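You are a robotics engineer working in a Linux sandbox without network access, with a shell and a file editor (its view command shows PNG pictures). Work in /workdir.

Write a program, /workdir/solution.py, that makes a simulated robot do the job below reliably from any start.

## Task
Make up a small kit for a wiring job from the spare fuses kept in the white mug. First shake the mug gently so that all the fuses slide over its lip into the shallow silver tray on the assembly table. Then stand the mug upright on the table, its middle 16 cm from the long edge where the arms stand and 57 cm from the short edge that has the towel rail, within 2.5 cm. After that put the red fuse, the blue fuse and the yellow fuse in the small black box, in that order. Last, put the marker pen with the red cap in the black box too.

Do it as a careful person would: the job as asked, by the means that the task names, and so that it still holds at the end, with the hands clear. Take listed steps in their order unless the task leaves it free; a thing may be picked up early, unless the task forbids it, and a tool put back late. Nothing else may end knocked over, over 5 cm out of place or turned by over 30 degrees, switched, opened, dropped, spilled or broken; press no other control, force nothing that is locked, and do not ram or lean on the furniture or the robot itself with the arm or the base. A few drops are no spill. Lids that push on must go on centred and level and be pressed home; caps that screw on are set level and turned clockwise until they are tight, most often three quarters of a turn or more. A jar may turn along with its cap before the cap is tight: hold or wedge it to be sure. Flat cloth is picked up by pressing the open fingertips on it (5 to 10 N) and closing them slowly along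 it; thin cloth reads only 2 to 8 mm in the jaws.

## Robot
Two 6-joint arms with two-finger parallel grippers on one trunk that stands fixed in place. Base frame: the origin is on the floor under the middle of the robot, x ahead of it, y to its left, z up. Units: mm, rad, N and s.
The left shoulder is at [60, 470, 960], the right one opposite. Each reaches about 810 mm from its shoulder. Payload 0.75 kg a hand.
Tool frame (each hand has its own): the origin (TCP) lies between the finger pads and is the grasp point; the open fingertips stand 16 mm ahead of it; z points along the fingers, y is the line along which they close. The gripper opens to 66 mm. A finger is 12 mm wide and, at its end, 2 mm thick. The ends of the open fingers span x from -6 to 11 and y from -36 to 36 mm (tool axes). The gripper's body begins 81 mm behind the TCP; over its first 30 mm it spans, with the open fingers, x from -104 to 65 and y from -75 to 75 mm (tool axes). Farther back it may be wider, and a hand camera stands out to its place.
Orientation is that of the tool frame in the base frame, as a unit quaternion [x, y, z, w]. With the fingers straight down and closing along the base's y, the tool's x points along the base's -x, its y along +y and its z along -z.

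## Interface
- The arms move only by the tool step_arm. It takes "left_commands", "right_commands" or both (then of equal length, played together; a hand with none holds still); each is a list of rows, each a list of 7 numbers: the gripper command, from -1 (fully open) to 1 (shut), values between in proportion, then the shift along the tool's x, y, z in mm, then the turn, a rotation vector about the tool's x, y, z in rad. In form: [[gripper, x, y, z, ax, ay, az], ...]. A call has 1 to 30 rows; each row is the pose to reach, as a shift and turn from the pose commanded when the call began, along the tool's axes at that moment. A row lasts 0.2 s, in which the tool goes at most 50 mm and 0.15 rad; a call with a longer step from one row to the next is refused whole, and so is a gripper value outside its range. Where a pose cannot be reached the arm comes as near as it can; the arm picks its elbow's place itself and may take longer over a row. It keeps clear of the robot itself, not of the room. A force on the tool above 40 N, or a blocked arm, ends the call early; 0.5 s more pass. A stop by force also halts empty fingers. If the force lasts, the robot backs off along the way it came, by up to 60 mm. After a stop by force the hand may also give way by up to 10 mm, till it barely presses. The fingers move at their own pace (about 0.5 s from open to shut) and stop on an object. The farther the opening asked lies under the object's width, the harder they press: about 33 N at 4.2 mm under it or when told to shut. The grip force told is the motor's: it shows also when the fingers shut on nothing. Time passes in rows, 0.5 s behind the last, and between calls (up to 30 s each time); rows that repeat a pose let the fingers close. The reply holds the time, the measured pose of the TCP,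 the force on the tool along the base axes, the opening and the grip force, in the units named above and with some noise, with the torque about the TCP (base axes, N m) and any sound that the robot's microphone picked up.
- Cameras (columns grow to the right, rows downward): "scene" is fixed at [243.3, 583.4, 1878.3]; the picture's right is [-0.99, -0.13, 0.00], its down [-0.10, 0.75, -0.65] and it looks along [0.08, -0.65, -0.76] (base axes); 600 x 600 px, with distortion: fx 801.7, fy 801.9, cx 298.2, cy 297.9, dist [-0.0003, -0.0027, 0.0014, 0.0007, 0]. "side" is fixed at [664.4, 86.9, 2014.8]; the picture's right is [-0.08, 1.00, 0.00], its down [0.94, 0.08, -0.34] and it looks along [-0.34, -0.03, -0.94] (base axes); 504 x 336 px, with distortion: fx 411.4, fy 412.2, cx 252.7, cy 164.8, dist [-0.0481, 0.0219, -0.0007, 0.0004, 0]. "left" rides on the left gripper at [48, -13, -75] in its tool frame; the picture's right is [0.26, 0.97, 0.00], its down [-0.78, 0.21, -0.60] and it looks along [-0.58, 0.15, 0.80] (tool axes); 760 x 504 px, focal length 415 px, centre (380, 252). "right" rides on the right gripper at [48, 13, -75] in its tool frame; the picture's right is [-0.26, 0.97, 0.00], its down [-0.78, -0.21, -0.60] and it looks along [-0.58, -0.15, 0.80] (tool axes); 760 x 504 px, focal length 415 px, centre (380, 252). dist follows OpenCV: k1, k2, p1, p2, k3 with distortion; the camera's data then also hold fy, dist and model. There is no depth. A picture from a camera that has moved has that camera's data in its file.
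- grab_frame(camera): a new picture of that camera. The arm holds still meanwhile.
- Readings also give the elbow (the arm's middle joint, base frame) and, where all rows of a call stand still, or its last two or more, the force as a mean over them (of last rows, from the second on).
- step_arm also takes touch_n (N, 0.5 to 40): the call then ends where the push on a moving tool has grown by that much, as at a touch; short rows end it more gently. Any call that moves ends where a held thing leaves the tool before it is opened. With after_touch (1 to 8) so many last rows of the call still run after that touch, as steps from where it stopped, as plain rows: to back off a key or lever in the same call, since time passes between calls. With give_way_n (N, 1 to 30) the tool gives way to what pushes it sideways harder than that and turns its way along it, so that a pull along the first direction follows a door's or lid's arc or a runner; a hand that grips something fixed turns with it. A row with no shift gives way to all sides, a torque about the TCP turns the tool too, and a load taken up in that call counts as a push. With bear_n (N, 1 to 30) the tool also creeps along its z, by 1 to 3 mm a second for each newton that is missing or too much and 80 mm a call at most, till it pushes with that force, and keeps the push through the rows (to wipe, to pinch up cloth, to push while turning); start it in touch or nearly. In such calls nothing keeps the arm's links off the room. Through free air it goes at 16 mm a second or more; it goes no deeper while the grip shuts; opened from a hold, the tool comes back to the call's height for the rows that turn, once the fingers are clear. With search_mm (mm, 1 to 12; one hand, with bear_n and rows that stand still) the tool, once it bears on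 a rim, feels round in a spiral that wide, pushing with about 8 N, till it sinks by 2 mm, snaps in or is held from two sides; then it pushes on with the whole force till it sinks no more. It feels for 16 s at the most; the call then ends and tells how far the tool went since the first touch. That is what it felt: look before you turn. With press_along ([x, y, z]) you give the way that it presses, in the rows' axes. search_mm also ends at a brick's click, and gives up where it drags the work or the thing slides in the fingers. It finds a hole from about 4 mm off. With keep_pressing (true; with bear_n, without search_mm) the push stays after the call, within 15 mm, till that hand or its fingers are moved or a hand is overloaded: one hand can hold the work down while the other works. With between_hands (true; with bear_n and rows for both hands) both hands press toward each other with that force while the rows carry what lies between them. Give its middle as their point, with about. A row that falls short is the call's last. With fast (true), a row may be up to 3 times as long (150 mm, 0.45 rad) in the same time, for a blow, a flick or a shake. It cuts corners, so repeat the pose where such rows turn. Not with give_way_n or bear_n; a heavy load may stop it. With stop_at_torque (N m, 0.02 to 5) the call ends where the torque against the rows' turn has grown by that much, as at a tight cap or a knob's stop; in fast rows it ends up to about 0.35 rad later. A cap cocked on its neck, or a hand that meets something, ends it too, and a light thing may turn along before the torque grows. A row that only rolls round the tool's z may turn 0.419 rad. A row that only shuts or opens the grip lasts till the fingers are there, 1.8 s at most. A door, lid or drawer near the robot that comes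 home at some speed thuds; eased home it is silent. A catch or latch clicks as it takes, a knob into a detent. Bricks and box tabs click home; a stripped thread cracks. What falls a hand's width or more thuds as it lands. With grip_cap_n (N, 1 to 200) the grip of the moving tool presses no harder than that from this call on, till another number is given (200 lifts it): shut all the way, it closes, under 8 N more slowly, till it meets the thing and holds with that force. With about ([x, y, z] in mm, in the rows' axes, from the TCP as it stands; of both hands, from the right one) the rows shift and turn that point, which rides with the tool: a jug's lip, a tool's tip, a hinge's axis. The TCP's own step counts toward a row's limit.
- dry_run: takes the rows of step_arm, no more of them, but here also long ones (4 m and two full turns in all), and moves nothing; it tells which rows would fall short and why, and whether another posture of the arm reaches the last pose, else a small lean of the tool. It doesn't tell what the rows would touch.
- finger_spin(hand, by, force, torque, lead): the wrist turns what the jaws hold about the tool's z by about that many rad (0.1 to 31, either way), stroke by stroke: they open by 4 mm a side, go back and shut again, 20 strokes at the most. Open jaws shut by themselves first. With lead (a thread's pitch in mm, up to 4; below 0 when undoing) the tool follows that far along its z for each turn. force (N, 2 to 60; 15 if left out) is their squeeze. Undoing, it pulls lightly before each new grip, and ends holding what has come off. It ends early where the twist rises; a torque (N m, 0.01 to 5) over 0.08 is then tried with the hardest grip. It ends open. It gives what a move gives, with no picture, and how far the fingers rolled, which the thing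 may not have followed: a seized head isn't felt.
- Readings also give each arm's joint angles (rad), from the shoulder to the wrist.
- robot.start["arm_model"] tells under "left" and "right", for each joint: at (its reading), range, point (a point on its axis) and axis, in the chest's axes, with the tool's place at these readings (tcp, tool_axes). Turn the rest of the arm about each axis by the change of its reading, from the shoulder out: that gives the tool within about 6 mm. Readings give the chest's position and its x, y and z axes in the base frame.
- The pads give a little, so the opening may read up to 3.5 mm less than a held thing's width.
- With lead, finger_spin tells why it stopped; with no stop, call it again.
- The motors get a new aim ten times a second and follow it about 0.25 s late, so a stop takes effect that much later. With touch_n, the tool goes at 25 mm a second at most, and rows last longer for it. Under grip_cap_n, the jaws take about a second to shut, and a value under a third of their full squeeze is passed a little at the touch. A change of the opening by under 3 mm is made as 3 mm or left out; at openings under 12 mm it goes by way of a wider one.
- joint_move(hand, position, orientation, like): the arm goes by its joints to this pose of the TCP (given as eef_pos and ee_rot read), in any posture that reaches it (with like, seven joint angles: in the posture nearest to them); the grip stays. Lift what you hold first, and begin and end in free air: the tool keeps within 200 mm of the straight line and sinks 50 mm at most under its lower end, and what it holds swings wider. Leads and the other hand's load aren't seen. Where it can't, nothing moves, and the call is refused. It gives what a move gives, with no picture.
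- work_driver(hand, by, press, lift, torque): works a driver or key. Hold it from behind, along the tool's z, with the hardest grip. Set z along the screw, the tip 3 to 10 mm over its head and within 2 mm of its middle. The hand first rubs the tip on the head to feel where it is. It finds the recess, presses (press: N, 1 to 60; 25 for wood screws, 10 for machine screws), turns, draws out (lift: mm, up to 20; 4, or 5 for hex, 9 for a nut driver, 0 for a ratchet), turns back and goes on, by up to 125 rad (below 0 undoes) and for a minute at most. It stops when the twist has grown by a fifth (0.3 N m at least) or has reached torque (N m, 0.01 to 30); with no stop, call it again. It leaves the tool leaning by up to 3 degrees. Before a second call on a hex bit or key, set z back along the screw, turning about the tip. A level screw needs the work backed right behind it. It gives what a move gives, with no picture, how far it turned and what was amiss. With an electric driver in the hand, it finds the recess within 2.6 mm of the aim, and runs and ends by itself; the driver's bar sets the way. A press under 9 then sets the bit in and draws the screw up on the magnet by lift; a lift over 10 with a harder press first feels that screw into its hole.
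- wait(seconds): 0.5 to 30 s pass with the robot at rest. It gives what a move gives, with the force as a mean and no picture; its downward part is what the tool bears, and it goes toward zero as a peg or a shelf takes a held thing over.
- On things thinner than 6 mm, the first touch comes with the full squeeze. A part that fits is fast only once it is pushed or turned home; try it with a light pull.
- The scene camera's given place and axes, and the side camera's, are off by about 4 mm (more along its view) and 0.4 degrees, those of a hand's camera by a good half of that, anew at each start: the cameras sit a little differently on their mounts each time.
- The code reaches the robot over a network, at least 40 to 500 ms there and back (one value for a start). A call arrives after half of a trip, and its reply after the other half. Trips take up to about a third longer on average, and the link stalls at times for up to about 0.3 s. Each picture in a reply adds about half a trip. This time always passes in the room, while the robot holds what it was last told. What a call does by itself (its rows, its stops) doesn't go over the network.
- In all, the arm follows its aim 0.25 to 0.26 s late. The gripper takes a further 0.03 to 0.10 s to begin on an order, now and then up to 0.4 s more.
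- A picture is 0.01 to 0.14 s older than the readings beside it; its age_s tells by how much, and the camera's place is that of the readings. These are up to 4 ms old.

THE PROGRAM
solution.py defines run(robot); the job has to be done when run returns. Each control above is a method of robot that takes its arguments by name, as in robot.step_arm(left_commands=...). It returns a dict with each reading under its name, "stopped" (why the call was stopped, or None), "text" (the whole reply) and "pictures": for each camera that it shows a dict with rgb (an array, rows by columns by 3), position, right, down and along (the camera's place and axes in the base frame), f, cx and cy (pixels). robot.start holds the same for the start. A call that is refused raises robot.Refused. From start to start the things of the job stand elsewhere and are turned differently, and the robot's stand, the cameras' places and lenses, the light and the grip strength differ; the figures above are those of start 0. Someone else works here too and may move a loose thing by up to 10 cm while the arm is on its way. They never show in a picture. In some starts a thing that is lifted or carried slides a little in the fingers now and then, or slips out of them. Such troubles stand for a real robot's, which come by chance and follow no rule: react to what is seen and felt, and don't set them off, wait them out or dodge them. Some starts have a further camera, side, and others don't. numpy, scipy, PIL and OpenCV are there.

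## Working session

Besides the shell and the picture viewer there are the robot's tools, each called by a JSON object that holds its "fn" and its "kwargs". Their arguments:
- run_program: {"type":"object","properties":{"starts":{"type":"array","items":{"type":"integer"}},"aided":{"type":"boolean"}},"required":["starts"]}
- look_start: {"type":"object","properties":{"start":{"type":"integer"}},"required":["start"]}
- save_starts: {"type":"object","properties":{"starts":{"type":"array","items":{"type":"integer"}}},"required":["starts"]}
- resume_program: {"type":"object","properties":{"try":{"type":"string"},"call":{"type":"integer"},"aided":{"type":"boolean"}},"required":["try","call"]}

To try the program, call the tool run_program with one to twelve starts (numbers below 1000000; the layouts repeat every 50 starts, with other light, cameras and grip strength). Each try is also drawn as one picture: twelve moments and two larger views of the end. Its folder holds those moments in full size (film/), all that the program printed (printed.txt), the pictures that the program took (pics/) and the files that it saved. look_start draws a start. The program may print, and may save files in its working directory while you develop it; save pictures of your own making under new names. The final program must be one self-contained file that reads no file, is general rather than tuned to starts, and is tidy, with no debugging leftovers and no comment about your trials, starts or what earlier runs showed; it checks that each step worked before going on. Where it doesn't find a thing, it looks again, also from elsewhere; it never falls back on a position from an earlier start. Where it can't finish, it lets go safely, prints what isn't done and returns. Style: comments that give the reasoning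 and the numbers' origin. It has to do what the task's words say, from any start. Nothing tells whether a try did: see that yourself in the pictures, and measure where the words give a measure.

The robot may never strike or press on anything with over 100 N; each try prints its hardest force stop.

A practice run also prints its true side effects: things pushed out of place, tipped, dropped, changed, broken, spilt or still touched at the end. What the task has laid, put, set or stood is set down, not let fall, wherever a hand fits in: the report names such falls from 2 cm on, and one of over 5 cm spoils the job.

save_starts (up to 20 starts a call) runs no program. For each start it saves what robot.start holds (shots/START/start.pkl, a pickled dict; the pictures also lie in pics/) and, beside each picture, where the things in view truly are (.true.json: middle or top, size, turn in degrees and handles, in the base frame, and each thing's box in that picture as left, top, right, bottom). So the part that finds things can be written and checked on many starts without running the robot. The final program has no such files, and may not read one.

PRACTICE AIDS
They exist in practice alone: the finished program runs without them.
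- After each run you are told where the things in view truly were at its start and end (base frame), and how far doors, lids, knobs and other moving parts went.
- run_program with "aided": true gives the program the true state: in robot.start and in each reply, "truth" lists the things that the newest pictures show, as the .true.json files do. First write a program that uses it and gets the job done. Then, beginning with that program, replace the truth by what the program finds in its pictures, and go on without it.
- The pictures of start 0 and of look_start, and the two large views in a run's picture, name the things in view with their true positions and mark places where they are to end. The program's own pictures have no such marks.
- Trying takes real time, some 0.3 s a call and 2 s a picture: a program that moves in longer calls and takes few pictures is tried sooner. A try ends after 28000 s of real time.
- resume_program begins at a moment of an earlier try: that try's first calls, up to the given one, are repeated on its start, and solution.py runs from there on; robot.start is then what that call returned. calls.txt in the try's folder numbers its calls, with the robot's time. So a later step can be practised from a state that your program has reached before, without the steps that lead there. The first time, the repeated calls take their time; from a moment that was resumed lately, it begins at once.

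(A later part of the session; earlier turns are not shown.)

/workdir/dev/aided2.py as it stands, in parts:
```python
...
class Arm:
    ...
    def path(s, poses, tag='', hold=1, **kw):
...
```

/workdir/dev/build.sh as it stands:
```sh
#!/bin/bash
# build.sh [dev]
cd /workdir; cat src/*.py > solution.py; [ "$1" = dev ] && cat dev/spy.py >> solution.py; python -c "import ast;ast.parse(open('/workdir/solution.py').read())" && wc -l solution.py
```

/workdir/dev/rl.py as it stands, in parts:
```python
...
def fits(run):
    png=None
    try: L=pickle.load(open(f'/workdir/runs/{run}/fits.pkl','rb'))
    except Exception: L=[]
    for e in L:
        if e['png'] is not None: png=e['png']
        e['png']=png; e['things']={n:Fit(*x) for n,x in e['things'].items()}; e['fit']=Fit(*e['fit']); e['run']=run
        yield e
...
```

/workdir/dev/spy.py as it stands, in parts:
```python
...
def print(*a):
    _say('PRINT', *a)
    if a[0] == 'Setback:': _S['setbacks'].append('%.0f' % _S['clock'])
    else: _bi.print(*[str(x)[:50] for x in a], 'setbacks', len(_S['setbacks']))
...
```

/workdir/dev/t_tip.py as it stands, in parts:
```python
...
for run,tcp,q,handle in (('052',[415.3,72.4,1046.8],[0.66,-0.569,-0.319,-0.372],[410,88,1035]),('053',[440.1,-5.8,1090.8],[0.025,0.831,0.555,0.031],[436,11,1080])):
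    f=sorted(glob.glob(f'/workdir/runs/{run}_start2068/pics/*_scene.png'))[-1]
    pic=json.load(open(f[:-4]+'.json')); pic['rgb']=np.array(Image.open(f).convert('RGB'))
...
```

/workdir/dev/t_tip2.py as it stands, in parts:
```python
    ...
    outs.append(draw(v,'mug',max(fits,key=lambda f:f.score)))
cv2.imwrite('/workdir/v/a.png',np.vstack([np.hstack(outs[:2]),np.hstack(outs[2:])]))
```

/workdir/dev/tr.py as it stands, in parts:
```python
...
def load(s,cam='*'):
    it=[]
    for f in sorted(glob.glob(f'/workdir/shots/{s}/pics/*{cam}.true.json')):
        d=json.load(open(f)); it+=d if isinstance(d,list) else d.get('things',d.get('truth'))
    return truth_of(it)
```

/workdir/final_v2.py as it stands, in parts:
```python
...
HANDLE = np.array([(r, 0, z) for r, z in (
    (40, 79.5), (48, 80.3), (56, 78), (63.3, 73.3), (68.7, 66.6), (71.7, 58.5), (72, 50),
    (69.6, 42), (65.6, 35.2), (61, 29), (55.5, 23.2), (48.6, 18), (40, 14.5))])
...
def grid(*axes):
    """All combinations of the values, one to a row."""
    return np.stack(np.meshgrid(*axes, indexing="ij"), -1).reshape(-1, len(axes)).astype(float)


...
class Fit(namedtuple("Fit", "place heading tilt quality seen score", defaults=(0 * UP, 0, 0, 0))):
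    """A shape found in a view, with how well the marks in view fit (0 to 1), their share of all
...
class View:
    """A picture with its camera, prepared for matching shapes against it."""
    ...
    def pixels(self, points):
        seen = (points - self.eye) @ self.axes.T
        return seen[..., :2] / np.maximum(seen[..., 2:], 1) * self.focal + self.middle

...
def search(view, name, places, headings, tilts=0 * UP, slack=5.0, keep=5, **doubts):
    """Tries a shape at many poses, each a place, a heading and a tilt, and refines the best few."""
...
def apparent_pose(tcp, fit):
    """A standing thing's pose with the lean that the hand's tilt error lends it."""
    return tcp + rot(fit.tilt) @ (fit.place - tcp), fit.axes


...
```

```bash
cd /workdir; cat src/10_geometry.py | sed -n 1,103p; sed -n 1,87p src/30_model.py
```

```text
# ---------------------------------------------------------------------------------- geometry

UP = np.array([0.0, 0.0, 1.0])
DEGREE = np.pi / 180
RANDOM = np.random.default_rng(0)

TABLE = 920.0                                 # height of the table's top
TRAY_SIZE = np.array([160.0, 110.0, 30.0])
BOX_SIZE = np.array([130.0, 120.0, 55.0])
WALL, FLOOR = 3.5, 4.0                        # thickness, in both the tray and the box
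MUG_RADIUS, MUG_HEIGHT = 39.0, 95.0
PEN_SIZE = np.array([135.0, 18.0, 18.0])
FUSE_BODY = np.array([29.0, 20.0, 8.0])       # the two blades stand out along its +y
BLADE = 12.0
# Centre line of the mug's handle, which defines the mug's +x.
HANDLE = np.array([(r, 0, z) for r, z in (
    (40, 79.5), (48, 80.3), (56, 78), (63.3, 73.3), (68.7, 66.6), (71.7, 58.5), (72, 50),
    (69.6, 42), (65.6, 35.2), (61, 29), (55.5, 23.2), (48.6, 18), (40, 14.5))])

# A box with its upright edges rounded by `radius`. Coming nearer than `margin` costs, and a touch
# costs `weight`. Throughout the planning, a cost of 1 is a blemish and one of 10 is a real risk.
Solid = namedtuple("Solid", "middle half margin weight radius axes", defaults=(0, 0, 0, np.eye(3)))


def rot(vector):
    """Rotation matrices of rotation vectors."""
    return Rotation.from_rotvec(vector).as_matrix()


def rotvec(matrix):
    return Rotation.from_matrix(matrix).as_rotvec()


def flat(angle):
    """Level unit vectors with these headings."""
    return np.stack([np.cos(angle), np.sin(angle), 0.0 * angle], axis=-1)


def heading_of(vector):
    return np.arctan2(vector[..., 1], vector[..., 0])


def length(vector):
    return np.linalg.norm(vector, axis=-1)


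def ramp(value, low, high):
    """0 at `low`, 1 at `high`, and constant beyond."""
    return np.clip((value - low) / (high - low), 0, 1)


def wrap(angle, period=2 * np.pi):
    return (angle + period / 2) % period - period / 2


def grid(*axes):
    """All combinations of the values, one to a row."""
    return np.stack(np.meshgrid(*axes, indexing="ij"), -1).reshape(-1, len(axes)).astype(float)


def turned(axes, vectors):
    """Each vector turned by its own matrix."""
    return (axes @ np.asarray(vectors, float)[..., None])[..., 0]


def tool_axes(heading, pitch):
    """A tool that points along `heading`, `pitch` under the horizon, and closes level."""
    return rot(np.multiply.outer(heading, UP)) @ rot(np.multiply.outer(np.pi / 2 + pitch, [0, 1, 0]))


def gap(solid, points):
    """Distance of points from a solid, negative inside."""
    local = (points - np.float32(solid.middle)) @ np.float32(solid.axes)
    x, y, z = np.moveaxis(abs(local) - np.float32(solid.half), -1, 0)
    across = np.hypot(np.maximum(x, 0), np.maximum(y, 0)) + np.minimum(np.maximum(x, y), 0) - solid.radius
    return np.hypot(np.maximum(across, 0), np.maximum(z, 0)) + np.minimum(np.maximum(across, z), 0)


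def outline(name):
    """Points on the surface of a thing, in its own frame."""
    if name == "mug":
        return np.array([MUG_RADIUS * flat(a) + z * UP for a in np.arange(12) * np.pi / 6 for z in (0, 48, 95)])
    if name == "pen":
        x, angle = grid(np.linspace(-67, 67, 12), np.arange(6) * np.pi / 3).T
        return np.c_[x, 8.5 * np.sin(angle), 8.5 * np.cos(angle)]
    if name == "box":
        return grid((-0.5, 0.5), (-0.5, 0.5), (0, 1)) * BOX_SIZE
    if name == "tray":    # a level cut through it
        return grid(np.linspace(-0.5, 0.5, 11), np.linspace(-0.5, 0.5, 8), [0.4]) * TRAY_SIZE
    return np.vstack([grid((-1, 0, 1), (-1, 0, 1), (-1, 1)) * FUSE_BODY / 2,
                      grid((-11.5, 0, 11.5), [10 + BLADE], (-4, 4))])


def finger_corners(opening, depths=(0, 42, 58, 72)):
    """Corners of the wedge-shaped fingers at these depths from the tip: [finger, depth, corner, xyz]."""
    sections = []
    for depth in depths:
        back, front = -2.5 - 0.19 * depth, np.interp(depth, (0, 42, 58, 72), (8.9, 17.7, 31, 33))
        inner, outer = 0.04 * depth, 1.2 + 0.37 * min(depth, 64)
        sections.append([[x, opening / 2 + y, 16 - depth]
                         for x, y in ((back, inner), (front, inner), (front, outer), (back, outer))])
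    return np.array([sections, sections]) * [[[[1, -1, 1]]], [[[1, 1, 1]]]]


# ------------------------------------------------------------- what the hand must keep clear of


def walls(size):
    """The four walls of a tray, thickened outward so that no finger slips through unnoticed."""
    outs = [flat(quarter * np.pi / 2) for quarter in range(4)]
    return [Solid(out * (size / 2 - WALL + 4) + size / 2 * UP, np.where(abs(out) > 0.5, 4, size / 2), 5, 10)
            for out in outs]


SIZES = {"tray": TRAY_SIZE, "box": BOX_SIZE}
PARTS = {
    **{name: [Solid(0 * UP, FUSE_BODY / 2 - 0.5, 3, 5), Solid((0, 16, 0), (11.5, BLADE / 2, 3.5), 3, 5)]
       for name in FUSES},
    "tray": walls(TRAY_SIZE),
    "box": walls(BOX_SIZE),
    "mug": [Solid(UP * MUG_HEIGHT / 2, UP * MUG_HEIGHT / 2, 18, 30, MUG_RADIUS),
            Solid((58, 0, 48), (19, 7, 37), 18, 30)],
    "pen": [Solid(0 * UP, PEN_SIZE / 2, 16, 20)],    # a knock may roll it off the table
    # The table, a little sunk since fingertips may touch it, and the other tools and parts, which
    # stand from 290 mm behind its edge on and are up to 150 mm tall.
    "edge": [Solid((0, 0, -110), (2000, 2000, 100), 5, 20), Solid((590, 0, 50), (300, 2000, 100), 10, 4)],
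}


def pose_of(name, fit):
    """The pose that a fit stands for. The round pen's roll about its own axis means nothing."""
    if name == "pen":
        along = fit.axes[:, 0]
        return fit.place, rot(heading_of(along) * UP) @ rot([0, -np.arcsin(along[2]), 0])
    return fit.place, fit.axes if name in FUSES else rot(fit.heading * UP)


def apparent_pose(tcp, fit):
    """A standing thing's pose with the lean that the hand's tilt error lends it."""
    return tcp + rot(fit.tilt) @ (fit.place - tcp), fit.axes


def fit_of(place, axes):
    tilt = np.cross(UP, axes[:, 2])
    tilt *= np.arctan2(length(tilt), axes[2, 2]) / (length(tilt) + 1e-9)
    return Fit(place, heading_of(rot(-tilt) @ axes[:, 0]), tilt)


def room_in(name, fit):
    """The space over the floor of the tray or the box, 100 mm high."""
    return Solid(fit.place + (FLOOR + 50) * UP, np.r_[SIZES[name][:2] / 2 - WALL, 50], axes=rot(fit.heading * UP))


def hide_walls(view, name, fit):
    """Covers those walls of the tray or the box that stand between the camera and its floor."""
    size = SIZES[name]
    for quarter in range(4):
        out, along = flat(quarter * np.pi / 2), flat((quarter + 1) * np.pi / 2)
        corners = grid(abs(out) @ size / 2 - [0, WALL], np.array([-1, 1]) * (abs(along) @ size / 2), (0, size[2]))
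        frame = rot(fit.heading * UP) @ np.c_[out, along, UP]
        if (view.eye - fit.place) @ frame[:, 0] > corners[:, 0].min():
            view.cover(fit.place + corners @ frame.T, 3)


def hand_points(opening, spare):
    """Points on the fingers, their rail, the wrist, and the housing on the hand's back, which is
    made larger by `spare` (tool frame)."""
    return np.vstack([finger_corners(opening, (0, 5, 10, 16, 23, 31, 42, 50, 58, 72)).reshape(-1, 3),
                      grid((-30, 33), range(-75, 76, 25), (-72, -105)), grid((-35, 35), (-35, 35), (-150, -200)),
                      grid(np.linspace(-104 - spare, -46, 4), (-25, 0, 25), (-88 + spare / 2, -130))])


def hand_solids(place, axes):
    """A hand as something for the other one to keep well away from."""
    return [Solid(place + axes @ middle, half, 45, 30, 0, axes)
            for middle, half in (((0, 0, -28), (25, 50, 44)), ((-20, 0, -140), (85, 75, 68)))]


def solids_of(name, place, axes):
    return [part._replace(middle=place + axes @ part.middle, axes=axes) for part in PARTS[name]]


def crowding(solids, points, places, axes, room=0.0, radius=0.0):
    """Cost of having balls of this radius at these points, for each pose; `room` widens all margins."""
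    points = np.float32(places[:, None] + points @ np.swapaxes(axes, -1, -2))
    cost = np.zeros(len(places))
    for solid in solids:
        cost += solid.weight * np.maximum(1 - (gap(solid, points).min(axis=1) - radius) / (solid.margin + room), 0) ** 2
    return cost
```

```bash
cd /workdir; cat > dev/ov.py <<'E'
import sys, glob, pickle, re, os
sys.path.insert(0,'/workdir')
import importlib.util
spec = importlib.util.spec_from_file_location('f2','/workdir/final_v2.py'); S = importlib.util.module_from_spec(spec); spec.loader.exec_module(S)
import numpy as np
np.set_printoptions(precision=1, suppress=True, linewidth=200)
EY = {'left': np.array([[0.26,0.97,0],[-0.78,0.21,-0.60],[-0.58,0.15,0.80]]), 'right': np.array([[-0.26,0.97,0],[-0.78,-0.21,-0.60],[-0.58,-0.15,0.80]])}
EYE = {'left': np.array([48,-13,-75]), 'right': np.array([48,13,-75])}
def orth(M):
    u,_,v = np.linalg.svd(M); return u@v
def run(r):
    try: log = pickle.load(open(r+'/fits.pkl','rb'))
    except Exception as e: return []
    out=[]
    for e in log:
        if e['name']!='mug' or e['f']!='refine' or not e['on_hand'] or len(e['args'])<2 or e['args'][1]!=5: continue
        fit = S.Fit(*e['fit']); tcp = e['pivot']
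        side = min(EY, key=lambda s: np.linalg.norm((e['eye']-tcp) @ (e['axes'].T @ orth(EY[s])) - EYE[s]))
        T = e['axes'].T @ orth(EY[side])
        p, R = S.apparent_pose(tcp, fit)
        p = (p - tcp) @ T; R = T.T @ R
        H = p + S.HANDLE @ R.T
        # where the bar crosses the pad's middle x=3
        best=None
        for a,b,ha,hb in zip(H[:-1],H[1:],S.HANDLE[:-1],S.HANDLE[1:]):
            if (a[0]-3)*(b[0]-3)<=0:
                t=(3-a[0])/(b[0]-a[0]); q=a+t*(b-a)
                if best is None or abs(q[1])<abs(best[0][1]): best=(q,(ha+t*(hb-ha))[2])
        if best: out.append((side, 16-best[0][2], best[0][1], best[1], fit.quality))
    return out
if __name__=='__main__':
    for b in sys.argv[1:]:
        rows=[]
        for r in sorted(glob.glob('/workdir/runs/%s_start*'%b)):
            o=run(r)
            if o: rows.append('%s:%s %s'%(r.split('start')[1], o[0][0][0], '/'.join('%.0f@%.0f'%(x[1],x[3]) for x in o[:4])))
        print(b, ' '.join(rows))
E
python dev/ov.py 033 040 041 042 043 044 045 046 047 057 058
```

```text
033 102:l 10@52/12@52 103:r 16@54/17@53 104:r 15@53/14@52 106:r 12@55/11@52 107:r 18@56/19@60 138:l 12@54/15@55 143:r 16@56 177:r 12@54/10@50 184:r 12@54/13@56/10@51/11@54 188:l 11@52/12@53 190:r 11@51/12@54 234:r 10@54/11@55
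040 1000:l 12@54/11@53
041 
042 
043 1000:r 12@53/12@54
044 1009:r 14@55 1012:r 18@58/21@59 1013:l 11@53/10@52 1014:r 11@52/11@52 1015:r 18@53/19@54 1016:r 15@56/12@55 1017:r 11@53/14@57 1018:r 10@53/9@51 1019:l 15@55/14@55 1020:l 10@53/13@55 1021:l 14@54/13@53 1050:r 11@53/9@51
045 1009:r 21@52/25@55 141:r 21@58/22@59/22@58/19@57 143:r 20@56/19@54/18@55/17@55 167:l 15@51/14@52 209:l 22@56/25@59 216:r 21@55/16@52 226:r 25@65/23@60 36:r 22@59/26@61/19@55/17@50 44:r 20@56/21@61 49:r 22@56/19@54 61:l 23@58/26@62/17@53/20@56 84:r 19@52/20@52
046 1022:r 16@54/17@55 1023:l 20@57/22@58 1024:l 15@54/18@57 1025:l 18@57/17@54 1026:r 22@52/25@51 1027:r 13@55/10@54 1028:l 19@53/20@53/16@54/11@52 1029:l 21@57/21@58 1030:l 18@55/19@57 1031:l 16@57/16@57 1032:l 19@56/20@58 1033:r 18@55/19@52
047 1034:r 18@52/20@53 1035:l 19@57/16@54 1036:r 16@57/15@56 1037:r 14@52/15@52 1038:l 20@55/22@58 1039:r 10@52/6@50 1040:r 15@55/16@56 1041:l 15@50/15@51 1042:l 12@52/11@53 1043:l 17@56/17@55 1044:r 21@59/17@57 1045:r 17@58/17@58
057 1023:r 16@42/19@44 1025:l 17@50/19@51 1028:l 17@49/20@49 1039:r 22@52/19@52 1042:l 12@46/11@46 2068:r 11@46/11@46 216:r 17@45/21@47 44:r 18@48/19@46
058 1009:r 16@50/14@47 1023:r 15@52/12@52 1025:l 15@48/19@51 1028:l 22@54/19@50 1039:r 12@48/13@48 1042:l 10@46/11@46 143:r 14@48/12@49 2068:r 14@51/19@56 216:r 18@52/20@56 44:r 16@52/18@55
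```

```bash
cd /workdir; cp src_bak13/50_plans.py src/50_plans.py; dev/build.sh; md5sum solution.py final_v2.py; ls runs/051_start2058 runs/051_start2058/film; ls runs/051_start2058/pics | tr '\n' ' '; cat runs/051_start2058/pics/000_right.json; head -20 runs/051_start2058/calls.txt | cut -c1-200; ls dev
```

```text
1575 solution.py
f4fb7fc3e2c5805539f410df27f5eb37  solution.py
f4fb7fc3e2c5805539f410df27f5eb37  final_v2.py
runs/051_start2058:
calls.txt
film
film.png
pics
printed.txt
solution.py

runs/051_start2058/film:
00_0s.png
01_18s.png
02_48s.png
03_62s.png
04_86s.png
05_127s.png
06_167s.png
07_232s.png
08_299s.png
09_369s.png
10_522s.png
11_551s.png
000_left.json 000_left.png 000_right.json 000_right.png 000_scene.json 000_scene.png 000_side.json 000_side.png 002_scene.json 002_scene.png 003_side.json 003_side.png 004_scene.json 004_scene.png 007_left.json 007_left.png 009_left.json 009_left.png 012_scene.json 012_scene.png 013_scene.json 013_scene.png 015_left.json 015_left.png 020_left.json 020_left.png 023_left.json 023_left.png 034_left.json 034_left.png 038_scene.json 038_scene.png 040_scene.json 040_scene.png 042_scene.json 042_scene.png 044_scene.json 044_scene.png 046_scene.json 046_scene.png 051_left.json 051_left.png 074_right.json 074_right.png 077_scene.json 077_scene.png 079_right.json 079_right.png 082_right.json 082_right.png 087_right.json 087_right.png 089_right.json 089_right.png 099_right.json 099_right.png 103_right.json 103_right.png 105_right.json 105_right.png 106_right.json 106_right.png 129_right.json 129_right.png 131_right.json 131_right.png 134_right.json 134_right.png 136_right.json 136_right.png 141_right.json 141_right.png 143_right.json 143_right.png 160_right.json 160_right.png 162_right.json 162_right.png 167_right.json 167_right.png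 169_right.json 169_right.png 179_right.json 179_right.png 182_right.json 182_right.png 185_right.json 185_right.png 186_right.json 186_right.png 206_right.json 206_right.png 207_right.json 207_right.png 210_right.json 210_right.png 214_right.json 214_right.png 217_right.json 217_right.png 231_right.json 231_right.png 233_right.json 233_right.png 255_right.json 255_right.png 256_right.json 256_right.png 259_right.json 259_right.png 263_right.json 263_right.png 265_right.json 265_right.png 277_right.json 277_right.png 279_right.json 279_right.png 296_right.json 296_right.png 298_right.json 298_right.png 300_right.json 300_right.png 304_right.json 304_right.png 306_right.json 306_right.png 321_scene.json 321_scene.png {"position": [253.2, -457.2, 1233.8], "right": [0.2563, 0.9665, -0.004], "down": [0.7791, -0.2041, 0.5927], "along": [0.5721, -0.1551, -0.8053], "f": 414.9, "cx": 380.0, "cy": 252.0, "age_s": 0.042}1 3.8 s step_arm
2 3.9 s grab_frame
3 4.6 s grab_frame
4 5.0 s grab_frame
5 11.2 s step_arm
6 11.2 s grab_frame
7 14.2 s step_arm
8 14.3 s grab_frame
9 17.5 s step_arm
10 17.7 s grab_frame
11 20.1 s grab_frame
12 23.9 s step_arm
13 24.0 s grab_frame
14 28.6 s step_arm
15 30.1 s step_arm
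16 31.5 s step_arm
17 31.6 s grab_frame
18 34.7 s step_arm
19 34.7 s grab_frame
20 37.0 s step_arm
aided.py
aided2.py
base.py
build.sh
data.py
e1.py
e2.py
e3.py
e4.py
e7.py
ed.py
ev.sh
fm.py
fuses.pkl
fuses_out.pkl
held.pkl
lag.py
last.sh
lg.sh
lib.py
mk_fuses.py
mont.py
mp.py
ms.py
ov.py
pg.sh
r_pair.py
r_pour.py
r_probe.py
resume.py
rl.py
sb.sh
show.py
spy.py
summ.py
t3.py
t_arm.py
t_arm2.py
t_back.py
t_col.py
t_col2.py
t_corner.py
t_corner2.py
t_depth.py
t_dims.py
t_draw.py
t_edge.py
t_edge2.py
t_finger.py
t_fix.py
t_fix2.py
t_force.py
t_fp.py
t_fp2.py
t_fuse.py
t_fuse2.py
t_fuse3.py
t_fuse_show.py
t_gd.py
t_geo.py
t_graze.py
t_hand.py
t_handle.py
t_handle2.py
t_held.py
t_held_data.py
t_inhand.py
t_job.py
t_job2.py
t_job3.py
t_l2.py
t_land.py
t_lay.py
t_map.py
t_miss.py
t_mug.py
t_mugs.py
t_near.py
t_near2.py
t_out.py
t_pen.py
t_plan.py
t_pourplan.py
t_pourz.py
t_pp2.py
t_press.py
t_ref.py
t_ref2.py
t_rise.py
t_room.py
t_scene.py
t_slide.py
t_st.py
t_st2.py
t_tip.py
t_tip2.py
t_top.py
t_two.py
t_vis.py
t_ways.py
t_width.py
t_wrist.py
tr.py
x1.py
x2.py
x3.py
x4.py
x5.py
x6.py
```

```bash
cd /workdir; cat > dev/order.py <<'E'
import sys, glob, json, os
import importlib.util
spec = importlib.util.spec_from_file_location('f2','/workdir/final_v2.py'); S = importlib.util.module_from_spec(spec); spec.loader.exec_module(S)
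import numpy as np, cv2
def pic(p):
    d = json.load(open(p[:-4]+'.json')); d = {k: np.array(v) if isinstance(v, list) else v for k, v in d.items()}
    d['rgb'] = cv2.imread(p)[..., ::-1].copy(); return d
rows=[]; N=8; Z=140
for r in sorted(glob.glob('/workdir/runs/%s_start*' % sys.argv[1])):
    sc = sorted(glob.glob(r+'/pics/*_scene.png'))
    v = S.View(pic(sc[-1]))
    t = S.grid(np.arange(200,620,8), np.arange(-640,100,8), [920], np.arange(0,180,10)*S.DEGREE)
    px = v.pixels(t[:,:3]); t = t[((px>0)&(px<600)).all(1)]
    box = S.search(v,'box',t[:,:3],t[:,3]).place
    cells=[]
    for p in sorted(glob.glob(r+'/pics/*_right.png')):
        d = json.load(open(p[:-4]+'.json')); e = np.array(d['position']); c = box+[0,0,10]-e
        A = np.array([d['right'],d['down'],d['along']]); q = A@c
        if not 225 < np.linalg.norm(c) < 290 or q[2] < 1: continue
        u = q[:2]/q[2]
        if abs(u[0])>0.2 or abs(u[1]+0.2)>0.2 or -c[2]/np.linalg.norm(c)<0.85: continue
        x,y = (u*d['f']+[d['cx'],d['cy']]).astype(int)
        im = cv2.copyMakeBorder(cv2.imread(p),200,200,200,200,0)[y+200-150:y+200+150, x+200-150:x+200+150]
        im = cv2.resize(cv2.convertScaleAbs(im,alpha=1.3),(Z,Z),interpolation=cv2.INTER_AREA)
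        cv2.putText(im, r.split('start')[1]+' '+os.path.basename(p)[:3],(2,12),0,0.4,(0,255,0),1)
        cells.append(im)
    if len(cells)>N: print(r,'has',len(cells)); cells=[cells[i] for i in np.linspace(0,len(cells)-1,N).round().astype(int)]
    rows.append(np.hstack(cells+[np.zeros((Z,Z,3),np.uint8)]*(N-len(cells))))
cv2.imwrite('/workdir/v/a.png', np.vstack(rows))
E
python dev/order.py 051
```

```text
/workdir/runs/051_start2058 has 10
/workdir/runs/051_start2059 has 9
/workdir/runs/051_start2060 has 9
/workdir/runs/051_start2061 has 11
/workdir/runs/051_start2062 has 9
/workdir/runs/051_start2063 has 9
/workdir/runs/051_start2064 has 11
/workdir/runs/051_start2065 has 15
/workdir/runs/051_start2066 has 9
/workdir/runs/051_start2067 has 11
/workdir/runs/051_start2069 has 9
```

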